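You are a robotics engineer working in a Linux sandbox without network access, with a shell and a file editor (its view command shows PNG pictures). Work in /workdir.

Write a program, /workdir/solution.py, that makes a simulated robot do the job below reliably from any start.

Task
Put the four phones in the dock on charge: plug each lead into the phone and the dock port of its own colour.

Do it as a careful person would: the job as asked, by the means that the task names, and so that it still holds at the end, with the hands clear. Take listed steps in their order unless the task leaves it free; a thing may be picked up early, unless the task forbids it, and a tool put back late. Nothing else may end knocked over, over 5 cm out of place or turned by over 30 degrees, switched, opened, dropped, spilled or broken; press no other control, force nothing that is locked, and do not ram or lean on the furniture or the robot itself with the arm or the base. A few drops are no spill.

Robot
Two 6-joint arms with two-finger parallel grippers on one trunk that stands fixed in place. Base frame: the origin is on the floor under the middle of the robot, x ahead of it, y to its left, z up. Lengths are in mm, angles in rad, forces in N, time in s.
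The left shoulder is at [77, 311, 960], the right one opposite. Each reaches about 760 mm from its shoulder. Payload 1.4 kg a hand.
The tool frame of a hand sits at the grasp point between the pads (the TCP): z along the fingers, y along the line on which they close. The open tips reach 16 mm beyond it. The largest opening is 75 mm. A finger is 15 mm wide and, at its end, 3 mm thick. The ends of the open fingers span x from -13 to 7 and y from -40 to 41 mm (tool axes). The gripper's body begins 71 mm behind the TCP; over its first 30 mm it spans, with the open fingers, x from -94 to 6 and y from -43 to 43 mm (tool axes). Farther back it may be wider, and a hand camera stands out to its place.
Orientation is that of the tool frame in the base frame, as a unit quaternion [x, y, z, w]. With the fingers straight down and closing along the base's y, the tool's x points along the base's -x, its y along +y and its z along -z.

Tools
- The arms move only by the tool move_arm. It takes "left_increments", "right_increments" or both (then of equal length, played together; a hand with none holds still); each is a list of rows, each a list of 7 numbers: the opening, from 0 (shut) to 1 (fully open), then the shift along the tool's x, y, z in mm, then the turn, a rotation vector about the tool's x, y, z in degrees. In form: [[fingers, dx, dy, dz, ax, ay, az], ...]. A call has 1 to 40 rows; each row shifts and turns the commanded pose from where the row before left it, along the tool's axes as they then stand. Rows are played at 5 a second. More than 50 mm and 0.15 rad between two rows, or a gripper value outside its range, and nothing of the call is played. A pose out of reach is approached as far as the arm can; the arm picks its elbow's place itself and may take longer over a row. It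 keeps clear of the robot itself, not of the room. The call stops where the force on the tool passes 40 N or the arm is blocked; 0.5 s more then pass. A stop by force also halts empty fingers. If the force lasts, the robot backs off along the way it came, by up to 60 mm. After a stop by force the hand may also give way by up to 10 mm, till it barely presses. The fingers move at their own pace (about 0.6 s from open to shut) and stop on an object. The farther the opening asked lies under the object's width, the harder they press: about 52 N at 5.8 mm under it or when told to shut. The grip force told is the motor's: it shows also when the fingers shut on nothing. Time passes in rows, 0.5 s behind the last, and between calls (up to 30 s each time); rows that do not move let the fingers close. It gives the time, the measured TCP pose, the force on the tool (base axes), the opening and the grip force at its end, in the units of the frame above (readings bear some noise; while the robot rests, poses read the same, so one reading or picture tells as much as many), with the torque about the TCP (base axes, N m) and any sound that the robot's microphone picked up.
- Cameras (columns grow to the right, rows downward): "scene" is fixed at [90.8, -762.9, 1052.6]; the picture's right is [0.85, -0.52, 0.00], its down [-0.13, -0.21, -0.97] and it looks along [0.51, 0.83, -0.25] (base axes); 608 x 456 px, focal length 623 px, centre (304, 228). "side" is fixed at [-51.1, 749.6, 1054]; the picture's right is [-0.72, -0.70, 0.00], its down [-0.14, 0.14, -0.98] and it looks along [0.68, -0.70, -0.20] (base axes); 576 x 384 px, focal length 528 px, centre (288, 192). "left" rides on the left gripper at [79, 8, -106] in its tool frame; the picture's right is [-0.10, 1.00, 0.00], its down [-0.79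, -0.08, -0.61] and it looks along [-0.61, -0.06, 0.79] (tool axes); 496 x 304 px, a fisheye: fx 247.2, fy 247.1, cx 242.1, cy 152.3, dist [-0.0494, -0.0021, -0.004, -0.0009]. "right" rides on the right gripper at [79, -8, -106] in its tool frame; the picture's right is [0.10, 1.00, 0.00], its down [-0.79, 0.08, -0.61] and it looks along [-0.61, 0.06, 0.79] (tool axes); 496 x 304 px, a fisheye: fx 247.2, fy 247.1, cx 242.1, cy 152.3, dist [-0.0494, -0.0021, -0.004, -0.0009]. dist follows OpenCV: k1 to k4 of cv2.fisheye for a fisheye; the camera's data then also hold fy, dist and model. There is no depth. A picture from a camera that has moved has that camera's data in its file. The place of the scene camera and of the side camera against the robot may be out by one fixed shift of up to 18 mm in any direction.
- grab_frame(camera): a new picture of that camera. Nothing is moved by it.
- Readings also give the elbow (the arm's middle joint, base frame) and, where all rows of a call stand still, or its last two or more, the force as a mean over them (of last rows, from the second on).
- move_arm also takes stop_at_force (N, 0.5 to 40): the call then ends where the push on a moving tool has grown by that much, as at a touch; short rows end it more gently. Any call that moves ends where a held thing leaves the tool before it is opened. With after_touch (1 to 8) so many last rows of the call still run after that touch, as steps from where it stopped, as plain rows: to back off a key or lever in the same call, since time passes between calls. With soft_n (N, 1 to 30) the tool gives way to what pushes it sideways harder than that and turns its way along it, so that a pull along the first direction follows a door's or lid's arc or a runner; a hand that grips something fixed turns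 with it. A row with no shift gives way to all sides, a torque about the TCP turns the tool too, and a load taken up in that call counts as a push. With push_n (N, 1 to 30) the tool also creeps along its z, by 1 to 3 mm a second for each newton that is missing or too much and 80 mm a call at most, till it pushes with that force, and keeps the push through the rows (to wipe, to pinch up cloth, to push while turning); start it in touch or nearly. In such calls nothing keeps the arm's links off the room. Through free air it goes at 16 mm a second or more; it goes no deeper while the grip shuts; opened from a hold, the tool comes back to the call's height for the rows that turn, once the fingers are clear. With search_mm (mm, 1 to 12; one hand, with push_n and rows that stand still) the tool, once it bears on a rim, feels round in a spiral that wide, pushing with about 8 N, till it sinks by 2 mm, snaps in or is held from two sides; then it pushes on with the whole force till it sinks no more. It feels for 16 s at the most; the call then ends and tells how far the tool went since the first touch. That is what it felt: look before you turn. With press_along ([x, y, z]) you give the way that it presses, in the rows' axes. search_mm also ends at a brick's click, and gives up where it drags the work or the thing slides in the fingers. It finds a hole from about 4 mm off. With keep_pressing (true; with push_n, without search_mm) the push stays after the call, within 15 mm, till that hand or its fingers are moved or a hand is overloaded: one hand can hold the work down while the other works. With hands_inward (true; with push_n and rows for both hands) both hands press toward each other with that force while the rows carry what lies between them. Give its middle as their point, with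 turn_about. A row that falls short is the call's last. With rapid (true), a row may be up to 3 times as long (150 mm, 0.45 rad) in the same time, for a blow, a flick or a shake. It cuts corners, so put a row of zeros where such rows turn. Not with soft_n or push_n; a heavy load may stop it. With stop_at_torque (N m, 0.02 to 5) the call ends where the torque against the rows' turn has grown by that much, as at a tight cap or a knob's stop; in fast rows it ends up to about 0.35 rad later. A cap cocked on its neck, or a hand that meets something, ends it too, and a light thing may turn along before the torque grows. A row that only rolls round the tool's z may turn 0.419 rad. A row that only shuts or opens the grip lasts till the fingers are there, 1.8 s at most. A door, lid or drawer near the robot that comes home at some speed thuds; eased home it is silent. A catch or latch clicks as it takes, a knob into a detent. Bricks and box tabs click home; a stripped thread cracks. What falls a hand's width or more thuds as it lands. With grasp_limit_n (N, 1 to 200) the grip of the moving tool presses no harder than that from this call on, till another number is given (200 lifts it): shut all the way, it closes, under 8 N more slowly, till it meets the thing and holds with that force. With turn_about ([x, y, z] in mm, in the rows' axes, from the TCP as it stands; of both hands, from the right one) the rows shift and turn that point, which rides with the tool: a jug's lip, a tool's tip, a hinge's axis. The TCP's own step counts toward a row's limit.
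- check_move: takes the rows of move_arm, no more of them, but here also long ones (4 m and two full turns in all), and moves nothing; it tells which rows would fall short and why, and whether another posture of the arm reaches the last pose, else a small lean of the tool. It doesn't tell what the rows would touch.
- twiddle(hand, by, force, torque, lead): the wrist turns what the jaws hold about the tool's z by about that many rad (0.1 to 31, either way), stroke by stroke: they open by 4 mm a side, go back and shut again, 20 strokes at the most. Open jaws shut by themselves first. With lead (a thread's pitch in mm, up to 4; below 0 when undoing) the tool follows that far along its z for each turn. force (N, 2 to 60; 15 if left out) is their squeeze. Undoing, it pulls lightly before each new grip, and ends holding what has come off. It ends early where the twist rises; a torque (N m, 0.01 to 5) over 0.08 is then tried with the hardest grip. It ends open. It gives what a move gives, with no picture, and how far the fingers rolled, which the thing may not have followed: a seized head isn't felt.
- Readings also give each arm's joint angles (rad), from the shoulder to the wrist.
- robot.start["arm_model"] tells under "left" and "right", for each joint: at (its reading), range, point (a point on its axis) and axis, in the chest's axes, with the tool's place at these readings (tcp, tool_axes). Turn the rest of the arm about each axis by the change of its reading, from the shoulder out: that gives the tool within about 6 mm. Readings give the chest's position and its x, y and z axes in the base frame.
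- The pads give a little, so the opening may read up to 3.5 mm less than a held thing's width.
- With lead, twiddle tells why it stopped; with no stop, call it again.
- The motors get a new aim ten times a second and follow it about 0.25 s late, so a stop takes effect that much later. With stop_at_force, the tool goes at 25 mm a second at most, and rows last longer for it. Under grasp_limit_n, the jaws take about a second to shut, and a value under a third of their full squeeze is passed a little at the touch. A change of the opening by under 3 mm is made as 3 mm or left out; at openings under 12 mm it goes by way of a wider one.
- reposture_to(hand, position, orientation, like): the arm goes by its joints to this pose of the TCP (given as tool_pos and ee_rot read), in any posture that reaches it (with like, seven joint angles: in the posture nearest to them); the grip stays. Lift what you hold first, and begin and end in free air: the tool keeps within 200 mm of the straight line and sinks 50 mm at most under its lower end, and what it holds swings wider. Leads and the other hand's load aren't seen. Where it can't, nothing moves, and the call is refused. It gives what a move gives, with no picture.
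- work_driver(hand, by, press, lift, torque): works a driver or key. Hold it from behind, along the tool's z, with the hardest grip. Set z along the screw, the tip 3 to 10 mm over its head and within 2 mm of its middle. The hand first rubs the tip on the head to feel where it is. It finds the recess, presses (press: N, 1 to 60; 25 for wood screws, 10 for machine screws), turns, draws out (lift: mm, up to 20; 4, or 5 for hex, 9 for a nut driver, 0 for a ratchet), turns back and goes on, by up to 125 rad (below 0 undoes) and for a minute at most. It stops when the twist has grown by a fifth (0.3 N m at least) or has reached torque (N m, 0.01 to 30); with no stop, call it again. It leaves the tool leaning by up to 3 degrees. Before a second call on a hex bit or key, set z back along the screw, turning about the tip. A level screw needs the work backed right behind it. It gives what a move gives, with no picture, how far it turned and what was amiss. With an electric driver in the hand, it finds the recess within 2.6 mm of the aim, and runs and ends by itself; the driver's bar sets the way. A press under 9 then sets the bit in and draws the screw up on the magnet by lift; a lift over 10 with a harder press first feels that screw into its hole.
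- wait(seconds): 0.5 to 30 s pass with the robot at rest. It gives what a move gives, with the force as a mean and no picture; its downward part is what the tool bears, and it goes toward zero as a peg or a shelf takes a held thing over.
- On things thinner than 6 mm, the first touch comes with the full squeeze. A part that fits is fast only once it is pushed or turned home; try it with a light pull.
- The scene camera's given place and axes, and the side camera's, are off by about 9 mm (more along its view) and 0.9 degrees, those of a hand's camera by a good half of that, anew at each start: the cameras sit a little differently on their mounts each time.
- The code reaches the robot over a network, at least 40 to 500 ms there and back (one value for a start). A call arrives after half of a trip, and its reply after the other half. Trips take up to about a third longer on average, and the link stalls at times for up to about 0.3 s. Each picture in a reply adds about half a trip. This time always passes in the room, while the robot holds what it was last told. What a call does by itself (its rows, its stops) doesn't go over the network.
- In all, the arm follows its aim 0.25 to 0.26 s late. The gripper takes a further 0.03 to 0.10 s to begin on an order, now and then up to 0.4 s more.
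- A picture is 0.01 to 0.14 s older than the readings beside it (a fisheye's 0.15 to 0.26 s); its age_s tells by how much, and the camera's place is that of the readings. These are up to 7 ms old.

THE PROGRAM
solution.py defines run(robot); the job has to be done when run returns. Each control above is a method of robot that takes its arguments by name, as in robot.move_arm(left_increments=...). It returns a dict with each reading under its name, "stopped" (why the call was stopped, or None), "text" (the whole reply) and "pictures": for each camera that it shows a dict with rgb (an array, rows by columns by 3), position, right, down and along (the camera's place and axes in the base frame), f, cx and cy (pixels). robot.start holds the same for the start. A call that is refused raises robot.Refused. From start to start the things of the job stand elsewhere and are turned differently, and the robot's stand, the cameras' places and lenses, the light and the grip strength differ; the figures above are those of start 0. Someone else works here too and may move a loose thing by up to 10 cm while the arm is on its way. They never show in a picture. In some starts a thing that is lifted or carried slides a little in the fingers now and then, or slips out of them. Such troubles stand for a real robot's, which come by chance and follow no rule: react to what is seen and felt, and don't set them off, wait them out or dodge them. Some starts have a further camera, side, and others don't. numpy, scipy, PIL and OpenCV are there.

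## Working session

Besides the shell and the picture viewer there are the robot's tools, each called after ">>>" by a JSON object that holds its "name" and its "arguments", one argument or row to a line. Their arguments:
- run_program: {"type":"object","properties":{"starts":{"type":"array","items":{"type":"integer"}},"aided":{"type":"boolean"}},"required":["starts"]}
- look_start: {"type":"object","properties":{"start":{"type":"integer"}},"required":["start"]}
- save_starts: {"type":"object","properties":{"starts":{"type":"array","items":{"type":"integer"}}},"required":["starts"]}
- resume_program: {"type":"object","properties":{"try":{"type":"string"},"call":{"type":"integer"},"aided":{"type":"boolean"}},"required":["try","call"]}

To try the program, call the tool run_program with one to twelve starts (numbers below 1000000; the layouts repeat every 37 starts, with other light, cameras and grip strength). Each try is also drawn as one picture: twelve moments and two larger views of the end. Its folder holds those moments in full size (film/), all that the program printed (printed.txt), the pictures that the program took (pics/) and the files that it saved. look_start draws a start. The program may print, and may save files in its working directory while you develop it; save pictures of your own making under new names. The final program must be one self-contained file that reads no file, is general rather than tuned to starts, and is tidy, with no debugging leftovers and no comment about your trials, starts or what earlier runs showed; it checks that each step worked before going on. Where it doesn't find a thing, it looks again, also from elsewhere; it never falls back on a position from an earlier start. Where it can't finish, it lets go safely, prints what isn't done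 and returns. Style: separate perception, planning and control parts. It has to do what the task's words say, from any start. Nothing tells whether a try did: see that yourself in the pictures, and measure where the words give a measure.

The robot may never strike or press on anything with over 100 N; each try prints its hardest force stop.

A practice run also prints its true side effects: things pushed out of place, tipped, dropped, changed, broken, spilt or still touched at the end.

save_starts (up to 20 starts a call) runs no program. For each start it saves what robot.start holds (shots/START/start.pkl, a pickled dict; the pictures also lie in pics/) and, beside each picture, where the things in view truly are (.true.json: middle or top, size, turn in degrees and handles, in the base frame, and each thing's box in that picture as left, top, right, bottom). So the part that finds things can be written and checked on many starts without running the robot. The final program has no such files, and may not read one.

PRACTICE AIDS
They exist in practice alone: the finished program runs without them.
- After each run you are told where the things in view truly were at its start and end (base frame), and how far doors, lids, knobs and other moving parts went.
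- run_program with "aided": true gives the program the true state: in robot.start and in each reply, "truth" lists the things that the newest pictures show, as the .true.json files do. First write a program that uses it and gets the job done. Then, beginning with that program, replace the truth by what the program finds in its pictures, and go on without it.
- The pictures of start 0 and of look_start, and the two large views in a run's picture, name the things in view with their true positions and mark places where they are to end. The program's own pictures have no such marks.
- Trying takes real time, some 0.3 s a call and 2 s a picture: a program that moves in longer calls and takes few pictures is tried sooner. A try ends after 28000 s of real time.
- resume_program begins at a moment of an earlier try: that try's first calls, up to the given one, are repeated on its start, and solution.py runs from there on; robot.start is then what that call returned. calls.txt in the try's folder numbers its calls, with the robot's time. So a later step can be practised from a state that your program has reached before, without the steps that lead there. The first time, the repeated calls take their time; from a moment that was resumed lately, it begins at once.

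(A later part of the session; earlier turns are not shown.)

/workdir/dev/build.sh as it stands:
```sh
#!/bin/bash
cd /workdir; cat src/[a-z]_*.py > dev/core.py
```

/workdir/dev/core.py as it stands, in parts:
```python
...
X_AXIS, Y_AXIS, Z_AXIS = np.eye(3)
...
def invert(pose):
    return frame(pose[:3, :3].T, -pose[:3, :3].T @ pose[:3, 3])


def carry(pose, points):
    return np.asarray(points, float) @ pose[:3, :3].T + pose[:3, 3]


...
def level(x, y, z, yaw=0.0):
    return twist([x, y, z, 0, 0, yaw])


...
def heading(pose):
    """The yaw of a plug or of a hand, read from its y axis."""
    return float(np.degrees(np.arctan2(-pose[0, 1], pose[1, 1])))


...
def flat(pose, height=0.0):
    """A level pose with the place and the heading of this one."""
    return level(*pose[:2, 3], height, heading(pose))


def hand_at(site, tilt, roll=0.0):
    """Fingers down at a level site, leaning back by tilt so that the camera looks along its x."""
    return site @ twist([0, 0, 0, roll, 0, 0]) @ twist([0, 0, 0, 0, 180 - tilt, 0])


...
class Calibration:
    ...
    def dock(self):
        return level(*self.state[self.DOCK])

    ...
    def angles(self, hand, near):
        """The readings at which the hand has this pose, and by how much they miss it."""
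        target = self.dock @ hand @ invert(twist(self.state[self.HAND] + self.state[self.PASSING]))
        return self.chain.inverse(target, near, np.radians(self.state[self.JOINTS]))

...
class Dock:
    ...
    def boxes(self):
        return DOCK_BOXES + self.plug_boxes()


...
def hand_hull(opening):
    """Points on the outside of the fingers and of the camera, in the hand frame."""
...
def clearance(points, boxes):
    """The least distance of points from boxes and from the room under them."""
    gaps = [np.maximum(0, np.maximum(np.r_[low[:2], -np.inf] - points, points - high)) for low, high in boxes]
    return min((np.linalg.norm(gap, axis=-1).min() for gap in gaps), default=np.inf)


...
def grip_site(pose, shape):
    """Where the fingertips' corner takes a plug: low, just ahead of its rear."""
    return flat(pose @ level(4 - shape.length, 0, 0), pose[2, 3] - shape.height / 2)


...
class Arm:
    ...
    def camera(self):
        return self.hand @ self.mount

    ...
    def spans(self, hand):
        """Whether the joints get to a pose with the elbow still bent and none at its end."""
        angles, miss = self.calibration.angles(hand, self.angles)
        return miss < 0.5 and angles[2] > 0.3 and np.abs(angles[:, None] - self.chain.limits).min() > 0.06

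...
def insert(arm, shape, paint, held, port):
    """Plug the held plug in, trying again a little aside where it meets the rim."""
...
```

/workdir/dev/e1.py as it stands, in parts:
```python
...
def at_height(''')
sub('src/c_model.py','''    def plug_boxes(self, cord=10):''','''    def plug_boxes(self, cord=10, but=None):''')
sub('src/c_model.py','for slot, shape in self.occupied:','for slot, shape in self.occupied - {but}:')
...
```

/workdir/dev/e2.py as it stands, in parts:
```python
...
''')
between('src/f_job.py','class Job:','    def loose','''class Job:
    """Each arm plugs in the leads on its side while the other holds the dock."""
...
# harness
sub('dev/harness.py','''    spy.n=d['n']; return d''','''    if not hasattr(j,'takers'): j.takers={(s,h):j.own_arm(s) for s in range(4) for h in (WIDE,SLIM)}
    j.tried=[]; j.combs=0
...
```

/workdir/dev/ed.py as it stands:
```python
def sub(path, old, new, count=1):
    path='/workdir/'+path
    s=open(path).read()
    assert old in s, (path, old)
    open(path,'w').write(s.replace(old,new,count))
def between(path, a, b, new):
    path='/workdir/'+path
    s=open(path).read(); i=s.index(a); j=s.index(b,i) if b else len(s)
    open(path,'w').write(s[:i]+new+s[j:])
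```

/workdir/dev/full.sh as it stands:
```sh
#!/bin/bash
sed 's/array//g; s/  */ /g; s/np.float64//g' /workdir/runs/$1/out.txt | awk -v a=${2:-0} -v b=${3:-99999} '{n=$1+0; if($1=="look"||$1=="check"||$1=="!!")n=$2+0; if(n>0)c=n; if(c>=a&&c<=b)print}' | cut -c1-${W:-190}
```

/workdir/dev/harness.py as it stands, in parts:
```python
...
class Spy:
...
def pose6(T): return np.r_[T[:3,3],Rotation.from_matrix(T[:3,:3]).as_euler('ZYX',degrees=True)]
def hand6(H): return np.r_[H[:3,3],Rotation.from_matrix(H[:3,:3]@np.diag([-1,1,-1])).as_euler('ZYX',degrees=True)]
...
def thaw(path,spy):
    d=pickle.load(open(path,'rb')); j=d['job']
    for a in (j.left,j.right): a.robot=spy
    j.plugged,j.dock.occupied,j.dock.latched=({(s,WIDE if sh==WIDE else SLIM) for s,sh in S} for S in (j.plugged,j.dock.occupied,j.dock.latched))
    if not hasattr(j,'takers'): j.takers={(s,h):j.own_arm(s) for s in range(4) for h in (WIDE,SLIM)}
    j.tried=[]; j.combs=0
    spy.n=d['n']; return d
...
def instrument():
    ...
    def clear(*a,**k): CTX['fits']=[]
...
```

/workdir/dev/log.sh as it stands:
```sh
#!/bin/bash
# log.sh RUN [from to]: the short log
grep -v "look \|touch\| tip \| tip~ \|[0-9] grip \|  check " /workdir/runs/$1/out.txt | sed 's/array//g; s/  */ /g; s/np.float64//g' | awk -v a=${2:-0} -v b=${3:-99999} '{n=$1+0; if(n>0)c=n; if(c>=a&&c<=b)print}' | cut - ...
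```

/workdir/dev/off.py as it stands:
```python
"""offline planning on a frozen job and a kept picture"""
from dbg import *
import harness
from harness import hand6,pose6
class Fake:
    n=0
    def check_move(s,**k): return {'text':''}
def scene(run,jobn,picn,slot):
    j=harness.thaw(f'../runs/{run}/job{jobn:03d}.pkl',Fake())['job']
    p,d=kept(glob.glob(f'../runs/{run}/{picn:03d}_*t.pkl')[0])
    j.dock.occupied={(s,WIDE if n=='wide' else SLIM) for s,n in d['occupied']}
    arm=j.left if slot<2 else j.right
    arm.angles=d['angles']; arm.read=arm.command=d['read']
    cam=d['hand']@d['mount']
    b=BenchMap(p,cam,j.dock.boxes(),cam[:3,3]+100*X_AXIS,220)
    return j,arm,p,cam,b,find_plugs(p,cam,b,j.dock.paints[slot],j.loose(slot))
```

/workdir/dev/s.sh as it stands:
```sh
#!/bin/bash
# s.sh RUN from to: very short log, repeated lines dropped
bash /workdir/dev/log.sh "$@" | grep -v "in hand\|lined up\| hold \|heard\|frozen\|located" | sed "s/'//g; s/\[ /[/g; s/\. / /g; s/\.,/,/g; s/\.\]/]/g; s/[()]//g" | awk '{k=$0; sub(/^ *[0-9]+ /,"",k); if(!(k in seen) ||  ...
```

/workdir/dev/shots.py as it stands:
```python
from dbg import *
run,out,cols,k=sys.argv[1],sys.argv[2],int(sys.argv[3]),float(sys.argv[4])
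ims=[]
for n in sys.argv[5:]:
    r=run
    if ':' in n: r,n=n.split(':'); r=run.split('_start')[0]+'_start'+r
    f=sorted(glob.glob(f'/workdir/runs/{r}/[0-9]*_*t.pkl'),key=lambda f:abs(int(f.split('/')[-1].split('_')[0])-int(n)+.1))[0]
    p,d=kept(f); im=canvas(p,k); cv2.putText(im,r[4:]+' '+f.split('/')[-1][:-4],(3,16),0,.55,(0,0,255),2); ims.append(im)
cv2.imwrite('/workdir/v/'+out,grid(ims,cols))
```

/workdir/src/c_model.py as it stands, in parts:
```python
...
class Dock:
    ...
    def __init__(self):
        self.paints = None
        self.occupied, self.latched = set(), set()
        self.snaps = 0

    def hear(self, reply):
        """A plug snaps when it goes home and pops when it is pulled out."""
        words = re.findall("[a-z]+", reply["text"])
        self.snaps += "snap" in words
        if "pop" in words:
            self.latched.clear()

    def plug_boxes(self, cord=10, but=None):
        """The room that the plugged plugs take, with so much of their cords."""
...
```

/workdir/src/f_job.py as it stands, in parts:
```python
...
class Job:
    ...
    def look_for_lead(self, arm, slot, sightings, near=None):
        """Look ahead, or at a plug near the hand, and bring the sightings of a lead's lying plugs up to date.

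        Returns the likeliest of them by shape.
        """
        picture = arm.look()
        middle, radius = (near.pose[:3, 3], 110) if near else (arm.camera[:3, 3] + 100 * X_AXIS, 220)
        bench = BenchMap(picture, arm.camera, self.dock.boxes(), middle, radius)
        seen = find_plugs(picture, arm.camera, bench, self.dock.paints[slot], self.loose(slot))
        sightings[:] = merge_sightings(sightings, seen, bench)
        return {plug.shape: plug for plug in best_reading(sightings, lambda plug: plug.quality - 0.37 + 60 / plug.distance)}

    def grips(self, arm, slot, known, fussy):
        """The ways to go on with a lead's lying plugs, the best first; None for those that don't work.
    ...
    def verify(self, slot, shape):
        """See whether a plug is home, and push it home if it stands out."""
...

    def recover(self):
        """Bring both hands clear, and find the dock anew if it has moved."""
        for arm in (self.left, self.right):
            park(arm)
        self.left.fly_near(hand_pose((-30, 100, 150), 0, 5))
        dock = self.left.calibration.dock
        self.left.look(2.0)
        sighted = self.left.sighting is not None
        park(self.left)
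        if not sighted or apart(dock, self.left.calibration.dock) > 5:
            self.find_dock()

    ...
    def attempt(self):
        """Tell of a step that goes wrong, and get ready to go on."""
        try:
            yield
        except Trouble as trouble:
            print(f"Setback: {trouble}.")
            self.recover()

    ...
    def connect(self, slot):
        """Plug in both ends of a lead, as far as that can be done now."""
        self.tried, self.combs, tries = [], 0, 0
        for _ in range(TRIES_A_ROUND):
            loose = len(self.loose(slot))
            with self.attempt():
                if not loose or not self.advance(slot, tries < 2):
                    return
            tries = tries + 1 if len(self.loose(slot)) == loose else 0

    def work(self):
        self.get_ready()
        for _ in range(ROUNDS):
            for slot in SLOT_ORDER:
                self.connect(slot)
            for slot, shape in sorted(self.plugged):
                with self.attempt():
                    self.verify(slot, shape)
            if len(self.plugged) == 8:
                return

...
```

View /workdir/v/a.png

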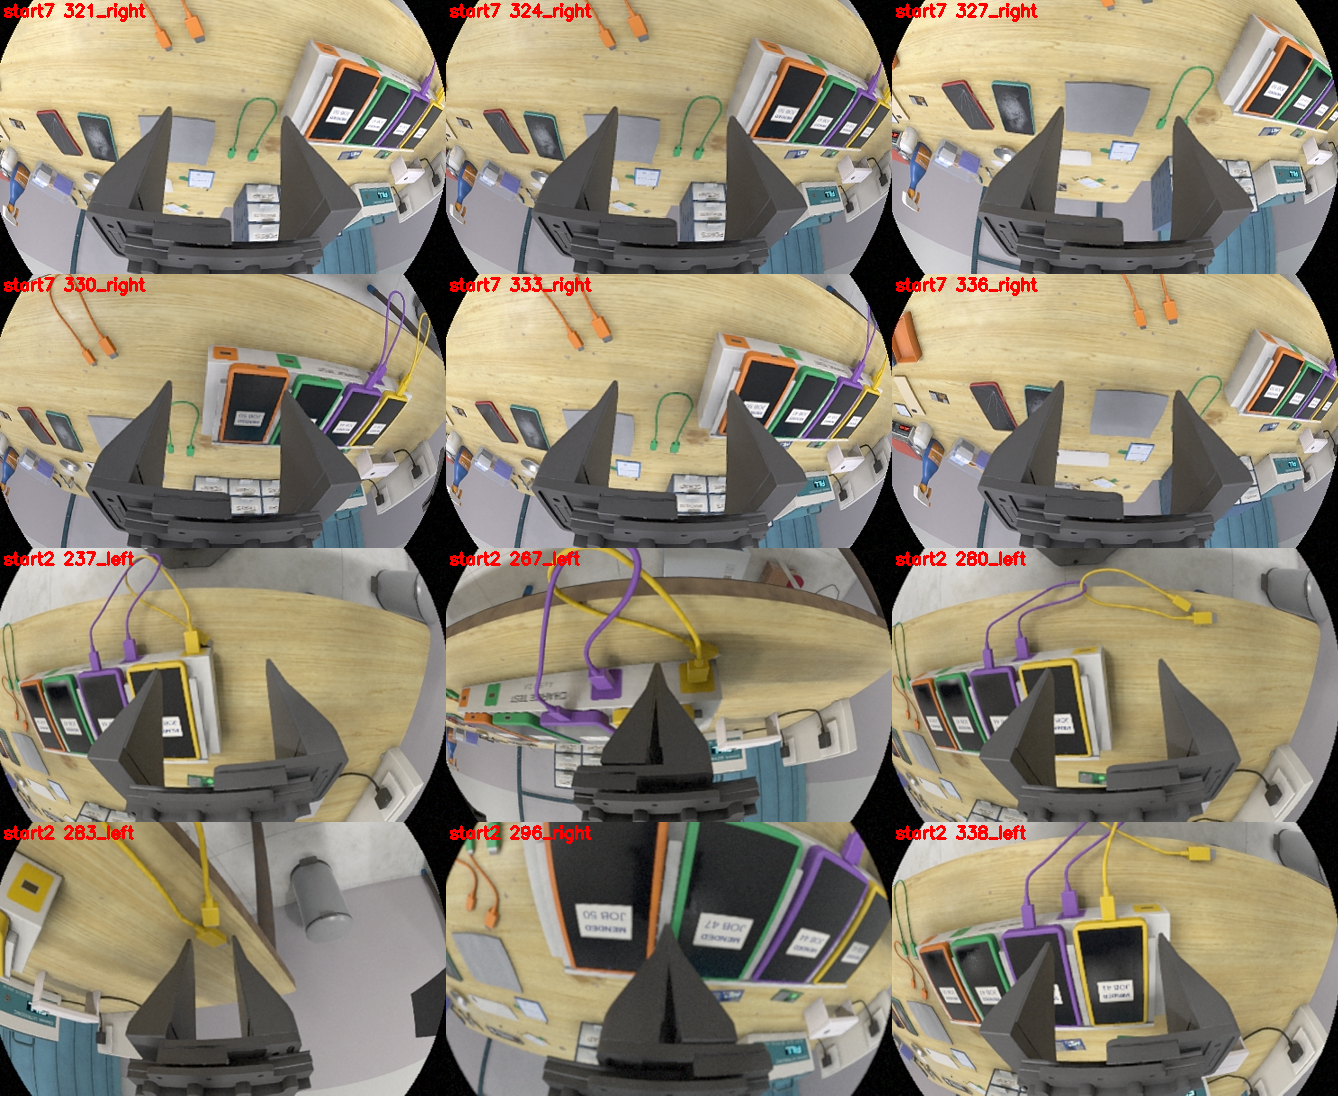

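```bash
cd /workdir/dev; bash s.sh 034_start2 590 900 | head -70; python3 shots.py 034_start2 a.png 3 0.9 53 56 117 172 640 690 720 735 800 >/dev/null
```

```text
592 seated wide purple 0.4 0.68, 0.68 {wide: [-13, 82, 22], 0, 90, slim: [-15, 44, 50], -6, 92}
597 seated slim green -0.1 1.0, 1.0 {wide: [-14, -81, 22], -1, 90, slim: [-14, -41, 51], 0, 91}
600 seated wide green -0.3 0.95, 0.95 {wide: [-14, -81, 22], -1, 90, slim: [-14, -41, 51], 0, 91}
603 seated slim orange -0.1 0.94, 0.94 {wide: [-15, -164, 22], 0, 90, slim: [-14, -123, 51], 0, 90}
606 seated wide orange -0.6 0.92, 0.92 {wide: [-15, -164, 22], 0, 90, slim: [-14, -123, 51], 0, 90}
== connect 0 t 528
 611 plugs yellow [wide, [-60, 243, 4, 93], 0.83, 281]
 611 plan grip wide fussy None
 615 plan shift wide fussy None
 618 plan pull wide fussy None
 618 plan grip wide None
 622 plan shift wide [-59 221 2 93 8 0] 25.0 [-58 210 2 55 8 -0]
 624 plugs yellow [wide, [-59, 244, 4, 92], 0.79, 186]
630 picked wide w 15.1 [1.3 -1 -0.1] 0.83, 0.83
636 put down [-57.8 210 1.5 55 8 -0 ]
 641 plugs yellow [wide, [-52, 226, 5, 85], 0.92, 278]
 645 plan shift wide fussy [-54 204 0 85 -6 0] 25.0 [-65 218 0 55 -6 0]
 647 plugs yellow [wide, [-53, 228, 4, 85], 0.9, 187]
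654 picked wide w 15.1 [1.1 -0.9 -0.2] 0.94, 0.94
665 put down [-64.7 218.4 0 55 -6 0 ]
 670 plugs yellow [wide, [-61, 235, 4, 88], 0.84, 279]
 674 plan shift wide [-62 213 0 88 -6 0] 25.0 [-59 202 0 55 -6 0]
 677 plan pull wide None
 680 plan hook wide None
 680 plan comb None
683 seated slim yellow -0.1 0.94, 0.94 {wide: [-60, 223, 4], -92, 90, slim: [-13, 124, 51], -180, 91}
686 seated slim purple 0.2 0.06, 0.91 {wide: [-13, 82, 22], 0, 90, slim: [-15, 44, 50], -6, 92}
689 seated slim purple -0.4 0.06, 0.59 {wide: [-13, 82, 22], 0, 90, slim: [-15, 44, 50], -6, 92}
692 seated wide purple 0.4 1.0, 1.0 {wide: [-13, 82, 22], 0, 90, slim: [-15, 44, 50], -6, 92}
695 seated wide purple 0.3 0.68, 0.68 {wide: [-13, 82, 22], 0, 90, slim: [-15, 44, 50], -6, 92}
700 seated slim green 0.0 1.0, 1.0 {wide: [-14, -81, 22], -1, 90, slim: [-14, -41, 51], 0, 91}
703 seated wide green 0.0 1.0, 1.0 {wide: [-14, -81, 22], -1, 90, slim: [-14, -41, 51], 0, 91}
706 seated slim orange 0.3 0.94, 0.95 {wide: [-15, -164, 22], 0, 90, slim: [-14, -123, 51], 0, 90}
709 seated wide orange -0.4 0.9, 0.9 {wide: [-15, -164, 22], 0, 90, slim: [-14, -123, 51], 0, 90}
== connect 0 t 588
 714 plugs yellow [wide, [-61, 236, 4, 89], 0.83, 281]
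 714 plan grip wide fussy None
 718 plan shift wide fussy None
 721 plan pull wide fussy None
 725 plan shift wide [-62 214 0 89 -6 -0] 25.0 [-59 203 0 55 -6 0]
 727 plugs yellow [wide, [-61, 237, 4, 88], 0.86, 186]
736 TROUBLE in close_on the grip closed to 21.6 mm on the wide plug
-- recover
 748 plugs yellow [wide, [-61, 235, 4, 88], 0.85, 280]
 759 plan shift wide [-62 213 0 88 -6 0] 25.0 [-59 202 0 55 -6 0]
 761 plugs yellow [wide, [-61, 237, 5, 87], 0.88, 185]
769 picked wide w 20.6 [1.5 -0.9 -0.2] 0.86, 0.86
777 put down [-59 202.4 0 55 -6 0 ]
 782 plugs yellow [wide, [-53, 223, 4, 84], 0.87, 278]
 786 plan shift wide [-55 201 0 84 -6 0] 25.0 [-66 215 0 55 -6 0]
 788 plugs yellow [wide, [-53, 225, 5, 82], 0.92, 185]
796 picked wide w 15.4 [0.8 -0.9 -0.1] 0.83, 0.83
805 put down [-65.6 214.9 0 55 -6 0 ]
 810 plugs yellow [wide, [-61, 234, 4, 88], 0.85, 280]
 814 plan shift wide [-62 212 0 88 -6 0] 25.0 [-59 201 0 55 -6 0]
 817 plan pull wide None
 817 plan hook wide None
 817 plan comb None
820 seated slim yellow -0.1 0.94, 0.94 {wide: [-61, 221, 4], -93, 90, slim: [-13, 124, 51], -180, 91}
823 seated slim purple 1.2 0.0, 0.91 {wide: [-13, 82, 22], 0, 90, slim: [-15, 44, 51], -6, 92}
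826 seated slim purple -0.8 0.12, 0.53 {wide: [-13, 82, 22], 0, 90, slim: [-15, 44, 51], -6, 92}
829 seated wide purple 0.3 1.0, 1.0 {wide: [-13, 82, 22], 0, 90, slim: [-15, 44, 51], -6, 92}
832 seated wide purple 0.3 0.74, 0.74 {wide: [-13, 82, 22], 0, 90, slim: [-15, 44, 51], -6, 92}
837 seated slim green -0.1 1.0, 1.0 {wide: [-14, -81, 22], -1, 90, slim: [-14, -41, 51], 0, 91}
840 seated wide green -0.2 0.95, 0.95 {wide: [-14, -81, 22], -1, 90, slim: [-14, -41, 51], 0, 91}
843 seated slim orange -0.6 0.94, 0.95 {wide: [-15, -164, 22], 0, 90, slim: [-14, -123, 51], 0, 90}
846 seated wide orange 0.0 0.95, 1.0 {wide: [-15, -164, 22], 0, 90, slim: [-14, -123, 51], 0, 90}
FINISHED 7 calls 848 clock 1039.2
time 666.1047856807709
```

View /workdir/v/a.png

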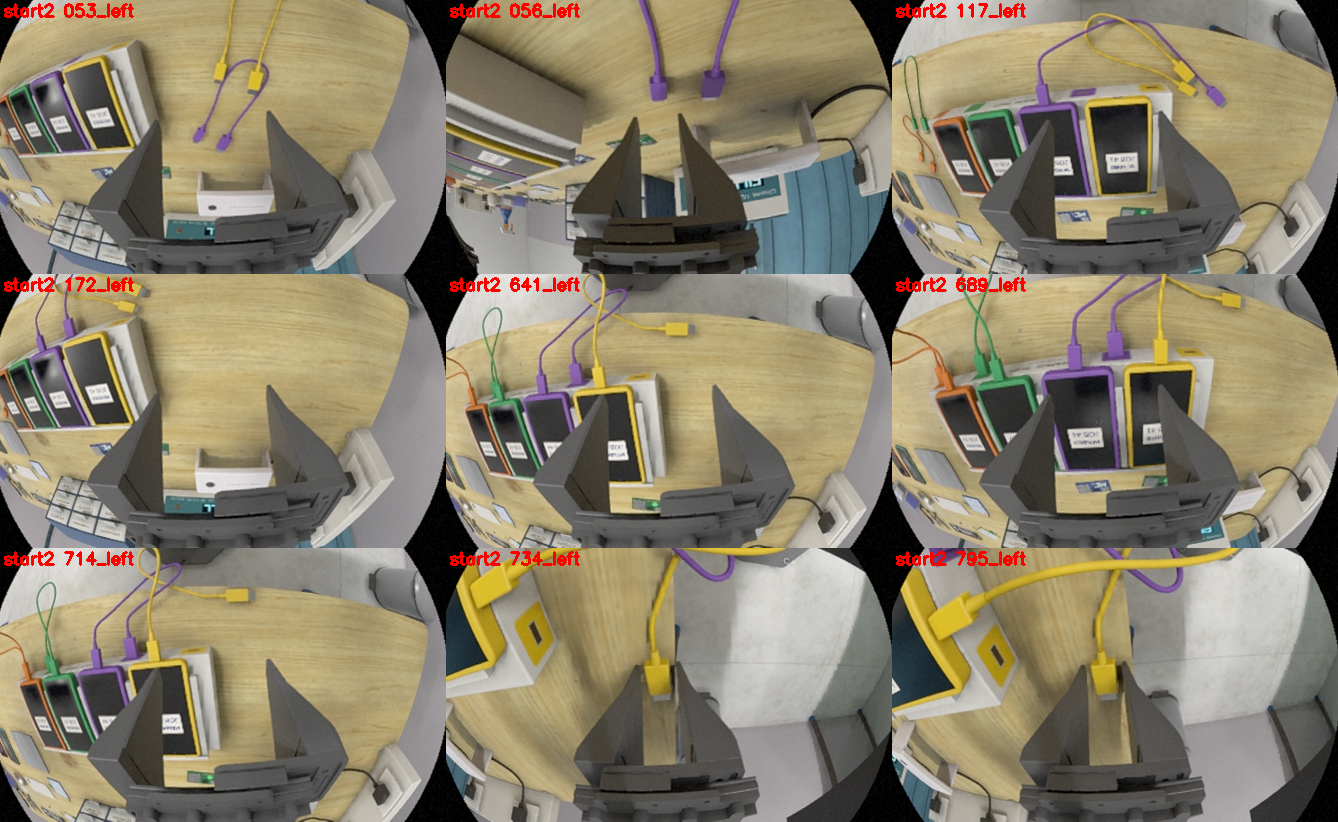

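```bash
cd /workdir/dev; cat > lay2.py <<'E'
from dbg import *
T=pickle.load(open('truths.pkl','rb')); D=pickle.load(open('docks.pkl','rb'))
def lead(k,c):
    d=D[k]; ps=[T[k].get(f'{n} {c} plug') for n in('wide','slim')]
    if None in ps: return None
    m=carry(invert(d),np.mean([p['centre'] for p in ps],axis=0)); yaw=ps[0]['yaw']+90-heading(d)
    F=level(m[0],m[1],0,yaw)
    U=[(x,s*21,0) for s in(1,-1) for x in range(-12,-120,-4)]+[(-120-21*np.cos(a),21*np.sin(a),0) for a in np.linspace(-1.57,1.57,15)]
    P=[(x,s*21+y,0) for s in(1,-1) for x in range(-12,22,4) for y in(-7,7)]
    return carry(F,U),carry(F,P),m,yaw
for k in sorted(T):
    for i,o in(('purple','yellow'),('green','orange')):
        a,b=lead(k,i),lead(k,o)
        if a is None or b is None: print(k,i,'?'); continue
        d=lambda p,q:np.linalg.norm(p[:,None]-q[None],axis=2).min()
        r=d(a[0],b[1]),d(a[0],b[0]),d(a[1],b[0]),d(a[1],b[1])
        if min(r)<30: print(k,i,'innerU-outerP %.0f  U-U %.0f innerP-outerU %.0f P-P %.0f'%r,a[2][:2].round(),round(a[3]),b[2][:2].round(),round(b[3]))
E
python3 lay2.py
```

```text
2 purple innerU-outerP 2  U-U 1 innerP-outerU 107 P-P 74 [174. 260.] -31 [ 71. 307.] -15
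2 green innerU-outerP 87  U-U 6 innerP-outerU 1 P-P 54 [  12. -271.] -9 [ 107. -308.] -43
3 green innerU-outerP 27  U-U 58 innerP-outerU 158 P-P 126 [ 140. -238.] 8 [   2. -334.] 32
4 purple innerU-outerP 2  U-U 1 innerP-outerU 77 P-P 46 [115. 271.] 12 [ 18. 303.] 39
4 green innerU-outerP 29  U-U 40 innerP-outerU 77 P-P 44 [ 132. -241.] 12 [  83. -333.] 20
5 green innerU-outerP 0  U-U 1 innerP-outerU 76 P-P 43 [ 213. -224.] 14 [ 136. -252.] 1
6 green innerU-outerP 99  U-U 2 innerP-outerU 3 P-P 66 [  36. -254.] -3 [ 142. -243.] 15
8 purple innerU-outerP 20  U-U 9 innerP-outerU 89 P-P 63 [109. 269.] -13 [ 28. 361.] 18
8 green innerU-outerP 1  U-U 2 innerP-outerU 85 P-P 59 [ 227. -220.] 25 [ 148. -299.] -24
9 purple innerU-outerP 104  U-U 30 innerP-outerU 40 P-P 82 [ 26. 242.] -16 [106. 360.] 16
10 green innerU-outerP 48  U-U 42 innerP-outerU 36 P-P 30 [  74. -233.] 0 [ 103. -319.] -1
11 purple innerU-outerP 27  U-U 35 innerP-outerU 34 P-P 20 [ 64. 274.] -17 [ 69. 353.] -19
11 green innerU-outerP 86  U-U 12 innerP-outerU 39 P-P 70 [  -7. -245.] 22 [  58. -356.] -16
13 purple innerU-outerP 82  U-U 6 innerP-outerU 30 P-P 63 [ 57. 245.] 4 [ 75. 365.] 40
14 purple innerU-outerP 43  U-U 18 innerP-outerU 69 P-P 56 [140. 308.] 5 [ 67. 397.] 32
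16 green innerU-outerP 140  U-U 61 innerP-outerU 28 P-P 107 [  72. -251.] -13 [ 230. -239.] 33
17 purple innerU-outerP 3  U-U 1 innerP-outerU 84 P-P 52 [170. 259.] -33 [122. 355.] -11
18 purple innerU-outerP 40  U-U 27 innerP-outerU 47 P-P 38 [ 88. 252.] -17 [ 85. 348.] -4
19 purple innerU-outerP 111  U-U 30 innerP-outerU 23 P-P 78 [  8. 260.] 6 [106. 346.] 8
19 green innerU-outerP 27  U-U 19 innerP-outerU 109 P-P 87 [ 144. -239.] 19 [  54. -352.] -20
20 purple innerU-outerP 1  U-U 1 innerP-outerU 86 P-P 61 [154. 293.] -12 [ 52. 319.] 35
23 purple innerU-outerP 5  U-U 26 innerP-outerU 96 P-P 63 [137. 247.] -2 [ 50. 309.] -31
24 purple innerU-outerP 17  U-U 24 innerP-outerU 91 P-P 58 [118. 253.] 10 [ 18. 303.] 12
25 purple innerU-outerP 32  U-U 43 innerP-outerU 57 P-P 28 [ 70. 265.] -9 [ 41. 353.] -16
25 green innerU-outerP 36  U-U 18 innerP-outerU 68 P-P 49 [  30. -255.] -3 [ -41. -339.] -26
26 purple innerU-outerP 55  U-U 0 innerP-outerU 45 P-P 48 [ 26. 253.] -6 [ 13. 361.] 35
26 green innerU-outerP 19  U-U 21 innerP-outerU 106 P-P 76 [ 173. -232.] 14 [  80. -328.] -8
27 purple innerU-outerP 5  U-U 35 innerP-outerU 144 P-P 112 [118. 266.] 8 [-30. 302.] -10
28 purple innerU-outerP 4  U-U 1 innerP-outerU 98 P-P 66 [122. 271.] -10 [ 31. 318.] -9
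31 purple innerU-outerP 40  U-U 1 innerP-outerU 23 P-P 30 [119. 272.] -11 [132. 359.] 24
31 green innerU-outerP 62  U-U 28 innerP-outerU 35 P-P 39 [  62. -252.] -7 [  87. -351.] -19
32 purple innerU-outerP 29  U-U 47 innerP-outerU 43 P-P 20 [169. 228.] -7 [172. 310.] -33
32 green innerU-outerP 59  U-U 25 innerP-outerU 23 P-P 29 [  49. -273.] -5 [  92. -355.] -10
35 purple innerU-outerP 59  U-U 15 innerP-outerU 41 P-P 47 [ 68. 252.] 4 [ 71. 358.] 28
35 green innerU-outerP 28  U-U 14 innerP-outerU 65 P-P 41 [ 123. -233.] 10 [  71. -323.] -10
36 purple innerU-outerP 42  U-U 29 innerP-outerU 81 P-P 60 [167. 234.] 6 [ 80. 319.] 28
36 green innerU-outerP 5  U-U 2 innerP-outerU 63 P-P 31 [ 215. -248.] -10 [ 150. -250.] -6
```

```bash
cd /workdir/dev; bash full.sh 034_start2 610 624 | head -30; cat > q1.py <<'E'
from off import *
j,arm,p,cam,b,pl=scene('034_start2',606,611,0)
plug=pl[0]; print(pose6(plug.pose))
site=flat(grip_site(plug.pose,plug.shape))
for tilt in (30,26,23,12):
    h=hand_at(site,tilt); a,m=arm.calibration.angles(h,arm.angles)
    print(tilt,clearance(carry(h,hand_hull(25)),arm.dock.boxes()),a,m,arm.spans(h))
print(arm.chain.limits.T)
E
python3 q1.py
```

```text
 611 plugs yellow [('wide', ([-60., 243., 4., 93.]), 0.83, 281)]
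 611 plan grip wide fussy None
 615 plan shift wide fussy None
 618 plan pull wide fussy None
 618 plan grip wide None
 622 plan shift wide [-59. 221. 2. 93. 8. 0.] 25.0 [-58. 210. 2. 55. 8. -0.]
 624 plugs yellow [('wide', ([-59., 244., 4., 92.]), 0.79, 186)]
[-60.1 243.    4.   92.9   0.4  -0.1]
30 8.748964843663792 [0.5 0.7 1.9 0.8 2.  2.1] 49.18308453379737 False
26 8.24070940647349 [0.5 0.7 2.  0.7 1.9 2.1] 39.32032672842038 False
23 12.504410661250768 [0.5 0.7 2.  0.7 1.9 2.1] 32.10277394244685 False
12 31.53057224126366 [0.4 0.6 2.1 0.5 1.7 2.1] 6.9044858018422035 False
[[-2.6 -1.5  0.  -1.5  0.  -2.1]
 [ 3.   2.1  3.1  1.5  3.1  2.1]]
```

```bash
cd /workdir/dev; cat > e3.py <<'E'
from ed import *
sub('src/f_job.py','(arm.camera[:3, 3] + 100 * X_AXIS, 220)','(arm.camera[:3, 3] + 140 * X_AXIS, 260)')
sub('dev/off.py','cam[:3,3]+100*X_AXIS,220','cam[:3,3]+140*X_AXIS,260')
E
python3 e3.py; bash build.sh; cat > q1.py <<'E'
from off import *
import time
for n in (321,324,327,330,333):
    j,arm,p,cam,b,pl=scene('034_start7',316,n,2)
    print(n,cam[:3,3],[(l.shape.name,pose6(l.pose)[:4],round(l.quality,2),round(l.distance)) for l in pl])
    if len(pl)==2:
        t=time.time()
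        for g in j.grips(arm,2,{l.shape:l for l in pl},True):
            print('   ',g and (g.kind,g.plug.shape.name,hand6(g.hand),hand6(g.way[-1]) if g.way else None),round(time.time()-t,1))
E
python3 q1.py
```

```text
321 [ -89.8 -306.3  254.4] [('wide', array([ 260.2, -205.7,    4.4,    0.2]), np.float64(0.79), 442), ('slim', array([ 257.3, -247. ,    3.4,    1.3]), np.float64(0.84), 432)]
    None 0.0
    None 0.6
    None 1.2
    None 1.2
    None 1.7
    None 2.3
    None 2.4
    None 2.4
    ('hook', 'wide', array([ 123.9, -220.9,    0. ,   16.2,  -40. ,   -0. ]), array([ -74.9, -275.1,    0. ,   16.2,  -40. ,   -0. ])) 2.6
    ('hook', 'wide', array([ 123.9, -220.9,    0. ,   16.2,  -40. ,   -0. ]), array([ -75.6, -257.2,    0. ,   16.2,  -40. ,   -0. ])) 2.9
324 [ -91.2 -299.9  253.2] [('slim', array([ 258.3, -246.7,    3.5,    1.1]), np.float64(0.84), 433), ('wide', array([ 261.1, -205.3,    4.3,    0.9]), np.float64(0.76), 442)]
    None 0.0
    None 0.6
    None 1.2
    None 1.2
    None 1.7
    None 2.3
    None 2.3
    None 2.4
    ('hook', 'wide', array([ 124. , -219.8,    0. ,   16.3,  -40. ,   -0. ]), array([ -74.8, -274.1,    0. ,   16.3,  -40. ,   -0. ])) 2.6
    ('hook', 'wide', array([ 124. , -219.8,    0. ,   16.3,  -40. ,   -0. ]), array([ -75.4, -256.1,    0. ,   16.3,  -40. ,   -0. ])) 2.8
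327 [ -61.2 -359.   244. ] [('slim', array([ 258.8, -247.3,    3.8,    0.9]), np.float64(0.8), 415)]
330 [-141.8 -186.1  252.5] []
333 [-111.5 -255.1  249.8] [('wide', array([ 262.7, -206.5,    4.1,   -1.8]), np.float64(0.88), 450), ('slim', array([ 260.1, -248.3,    3.7,   -2.3]), np.float64(0.9), 446)]
    None 0.0
    None 0.5
    None 1.1
    None 1.2
    None 1.7
    None 2.3
    None 2.3
    None 2.4
    ('hook', 'wide', array([ 124.2, -219.4,    0. ,   16.3,  -40. ,    0. ]), array([ -74.5, -273.6,    0. ,   16.3,  -40. ,    0. ])) 2.6
    ('hook', 'wide', array([ 124.2, -219.4,    0. ,   16.3,  -40. ,    0. ]), array([ -74.5, -273.6,    0. ,   16.3,  -40. ,    0. ])) 2.8
```

```bash
cd /workdir/dev; cat > res.sh <<'E'
#!/bin/bash
# res.sh RUN CALL "python statement on job": write a solution.py that goes on from a frozen job
cat > /workdir/solution.py <<X
import sys; sys.path.insert(0,'/workdir/dev')
from harness import *
def run(robot):
    robot=Spy(robot); instrument()
    job=thaw('/workdir/runs/$1/job%03d.pkl'%$2,robot)['job']
    try:
        $3
    except Exception: P(traceback.format_exc())
    P('time',time.time()-robot.t0)
X
E
bash res.sh 034_start7 316 "job.connect(2); job.finish()"
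```

```text
(no output)
```

>>> {"name": "resume_program", "arguments": {
  "try": "034_start7",
  "call": 316,
  "aided": true
}}

```text
start 7: the program ran to its end; ended at 569 s after 140 calls; force stops 0; side effects: none; picture: runs/035_start7/film.png
truly, at the start (base frame, mm): yellow lead middle [501.0, 459.0, 722.0]; wide yellow plug middle [589.0, 454.0, 724.0], turned -108.0 degrees; slim yellow plug middle [577.0, 413.0, 724.0], turned -108.0 degrees; purple lead middle [427.0, 392.0, 722.0]; wide purple plug middle [514.0, 382.0, 724.0], turned -110.0 degrees; slim purple plug middle [500.0, 343.0, 724.0], turned -110.0 degrees; green lead middle [675.0, -97.0, 722.0]; wide green plug middle [761.0, -77.0, 724.0], turned -91.0 degrees; slim green plug middle [761.0, -119.0, 724.0], turned -91.0 degrees; orange lead middle [455.0, -267.0, 722.0]; wide orange plug middle [522.0, -210.0, 724.0], turned -63.0 degrees; slim orange plug middle [541.0, -247.0, 724.0], turned -63.0 degrees
truly, at the end (base frame, mm): yellow lead middle [398.0, 258.0, 743.0]; wide yellow plug middle [481.0, 280.0, 742.0], turned -88.0 degrees; slim yellow plug middle [483.0, 239.0, 771.0], turned -87.0 degrees; purple lead middle [401.0, 173.0, 743.0]; wide purple plug middle [484.0, 199.0, 742.0], turned -88.0 degrees; slim purple plug middle [486.0, 157.0, 771.0], turned -87.0 degrees; green lead middle [411.0, 51.0, 745.0]; wide green plug middle [491.0, 34.0, 742.0], turned -88.0 degrees; slim green plug middle [490.0, 75.0, 771.0], turned -87.0 degrees; orange lead middle [455.0, -267.0, 722.0]; wide orange plug middle [522.0, -210.0, 724.0], turned -63.0 degrees; slim orange plug middle [541.0, -247.0, 724.0], turned -63.0 degrees; yellow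 phone middle [565.0, 243.0, 771.0], turned -87.0 degrees; curing lamp key middle [745.0, 390.0, 784.0], slid to -0.0 (shut 0.0, open 2.0); ultraviolet curing lamp middle [745.0, 430.0, 752.0], turned -90.0 degrees; microfibre cloth middle [746.0, -227.0, 723.0], its own corners [[815.0, -294.0, 723.0], [811.0, -164.0, 725.0], [681.0, -162.0, 723.0], [685.0, -292.0, 723.0]], 100% lying open
truly, parts that move: curing lamp key slides from 0 (shut) to 2 (open) mm: -0 at the start, -0 to -0 on the way, -0 at the end
Not done: the wide plug of the orange lead is not in its port.
Not done: the slim plug of the orange lead is not in its port.
```

```bash
cd /workdir/dev; bash full.sh 035_start7 | grep -v " tip\|look" | head -50; python3 shots.py 035_start7 a.png 3 0.9 321 326 345 >/dev/null
```

```text
== connect 2 t 0
frozen job316 at call 316
 321 plugs green [('wide', ([ 261., -206., 4., -1.]), 0.79, 442), ('slim', ([ 258., -247., 4., 0.]), 0.81, 433)]
 321 plan grip wide fussy None
 322 plan shift wide fussy None
 322 plan pull wide fussy None
 322 plan grip wide None
 323 plan shift wide None
 323 plan pull wide None
 323 plan grip slim fussy None
 323 plan grip slim None
 326 plan hook wide fussy [ 125. -219. 0. 16. -40. -0.] 0 [ -74. -273. 0. 16. -40. -0.]
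 333 touch [ 124.7 -219. -0.9 16.4 -40.2 -0.1] aim [ 124.9 -219.3] [-0.7 -0.6 6.9]
336 raked [ -60.2 -269.3 29.5 16.6 -43.3 0.1] [ 2. 1.3 -2.4]
 341 plugs green [('wide', ([ 84., -223., 4., 13.]), 0.85, 318), ('slim', ([ 87., -264., 4., 10.]), 0.96, 311)]
 342 grip [ 63. -228. 0. 12. -30. 0.] 30.0
 344 plugs green [('slim', ([ 90., -266., 4., 9.]), 0.58, 173), ('wide', ([ 86., -224., 3., 11.]), 0.77, 177)]
 352 touch [ 62.1 -228.2 -0.1 11.5 -29.6 -0.1] aim [ 62.5 -228.5] [-7.4 -3.6 6.9]
354 picked wide w 14.7 [ 0.4 -0.9 -0.3] (0.94, 0.94)
 355 carry [([ 87., -222., 22.]), ([ 87., -250., 22.]), ([ -53., -250., 22.]), ([ -53., -123., 22.]), ([ -23., -123., 22.]), ([ -23., -123., 22.])]
363 hold [66.1 83.8 47.6 0. -9.2 0.4] [-2.6 0.4 26.1]
 364 in hand [-0.4 -0.8 0. ] (([ -39., -125., 19.]), 1, 90)
 373 lined up [-1.5 -0.1 -0.4 0.1 0. 0. ] (91, 0.93) [-1.9 -2.4 0.3] (([-24., -83., 22.]), 1, 89)
 386 heard: snap
 387 pushed True [-2.8 -2.8 1.5] (([-13., -83., 22.]), 1, 89)
399 seated wide green 0.4 (0.74, 0.79) {'wide': (([-13., -83., 22.]), 0, 89), 'slim': (([ -44., -253., 4.]), -50, 90)}
 402 plugs green [('slim', ([ -38., -262., 4., -51.]), 0.96, 277)]
 403 grip [ -50. -247. 0. -51. -30. 0.] 27.0
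 405 plugs green [('slim', ([ -37., -264., 4., -51.]), 0.76, 177)]
 410 touch [ -50.1 -247.7 0.8 -50.4 -30.1 0.1] aim [ -50.2 -247.5] [-1.2 0.1 5.9]
412 picked slim w 11.8 [ 0.4 -1.1 0.3] (0.82, 0.82)
 413 carry [([ -37., -263., 42.]), ([-21., -41., 42.]), ([-21., -41., 33.])]
421 hold [ 68. 164.3 49.4 -0. -9.7 0.2] [-2.3 0. 23.7]
 422 in hand [-0. -0. 0.] (([-34., -47., 32.]), 0, 91)
 432 lined up [-1.4 -0.1 0.2 -0.1 0.1 0. ] (144, 0.84) [-2.3 -2.8 -0.1] (([-22., -42., 51.]), 1, 91)
 441 heard: snap
 442 pushed True [2.4 2.7 2.3] (([-13., -42., 51.]), 1, 91)
454 seated slim green 0.1 (1.0, 1.0) {'wide': (([-13., -83., 22.]), 0, 90), 'slim': (([-13., -42., 51.]), 1, 91)}
FINISHED 6 calls 456 clock 569.2
time 125.70835399627686
```

View /workdir/v/a.png

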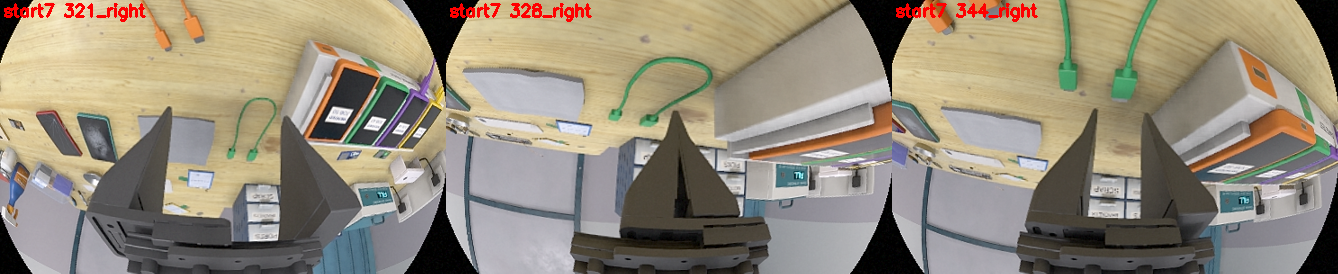

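```bash
cd /workdir/dev; cat > e4.py <<'E'
from ed import *
sub('src/c_model.py','        self.snaps = 0\n','        self.snaps, self.popped = 0, False\n')
sub('src/c_model.py','''            self.latched.clear()
''','''            self.latched.clear()
            self.popped = True
''')
sub('src/f_job.py','''    def recover(self):''','''    def verify_all(self):
        self.dock.popped = False
        for slot, shape in sorted(self.plugged):
            with self.attempt():
                self.verify(slot, shape)

    def recover(self):''')
sub('src/f_job.py','''            for slot, shape in sorted(self.plugged):
                with self.attempt():
                    self.verify(slot, shape)
            if len''','''            self.verify_all()
            if len''')
sub('src/f_job.py','''            loose = len(self.loose(slot))
            with self.attempt():
                if not loose''','''            if self.dock.popped:
                self.verify_all()
            loose = len(self.loose(slot))
            with self.attempt():
                if not loose''')
sub('dev/harness.py','j.tried=[]; j.combs=0','j.tried=[]; j.combs=0; j.dock.popped=False')
E
python3 e4.py; bash build.sh; cp stub_main.py ../solution.py; python3 -c "import harness"
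```

```text
(no output)
```

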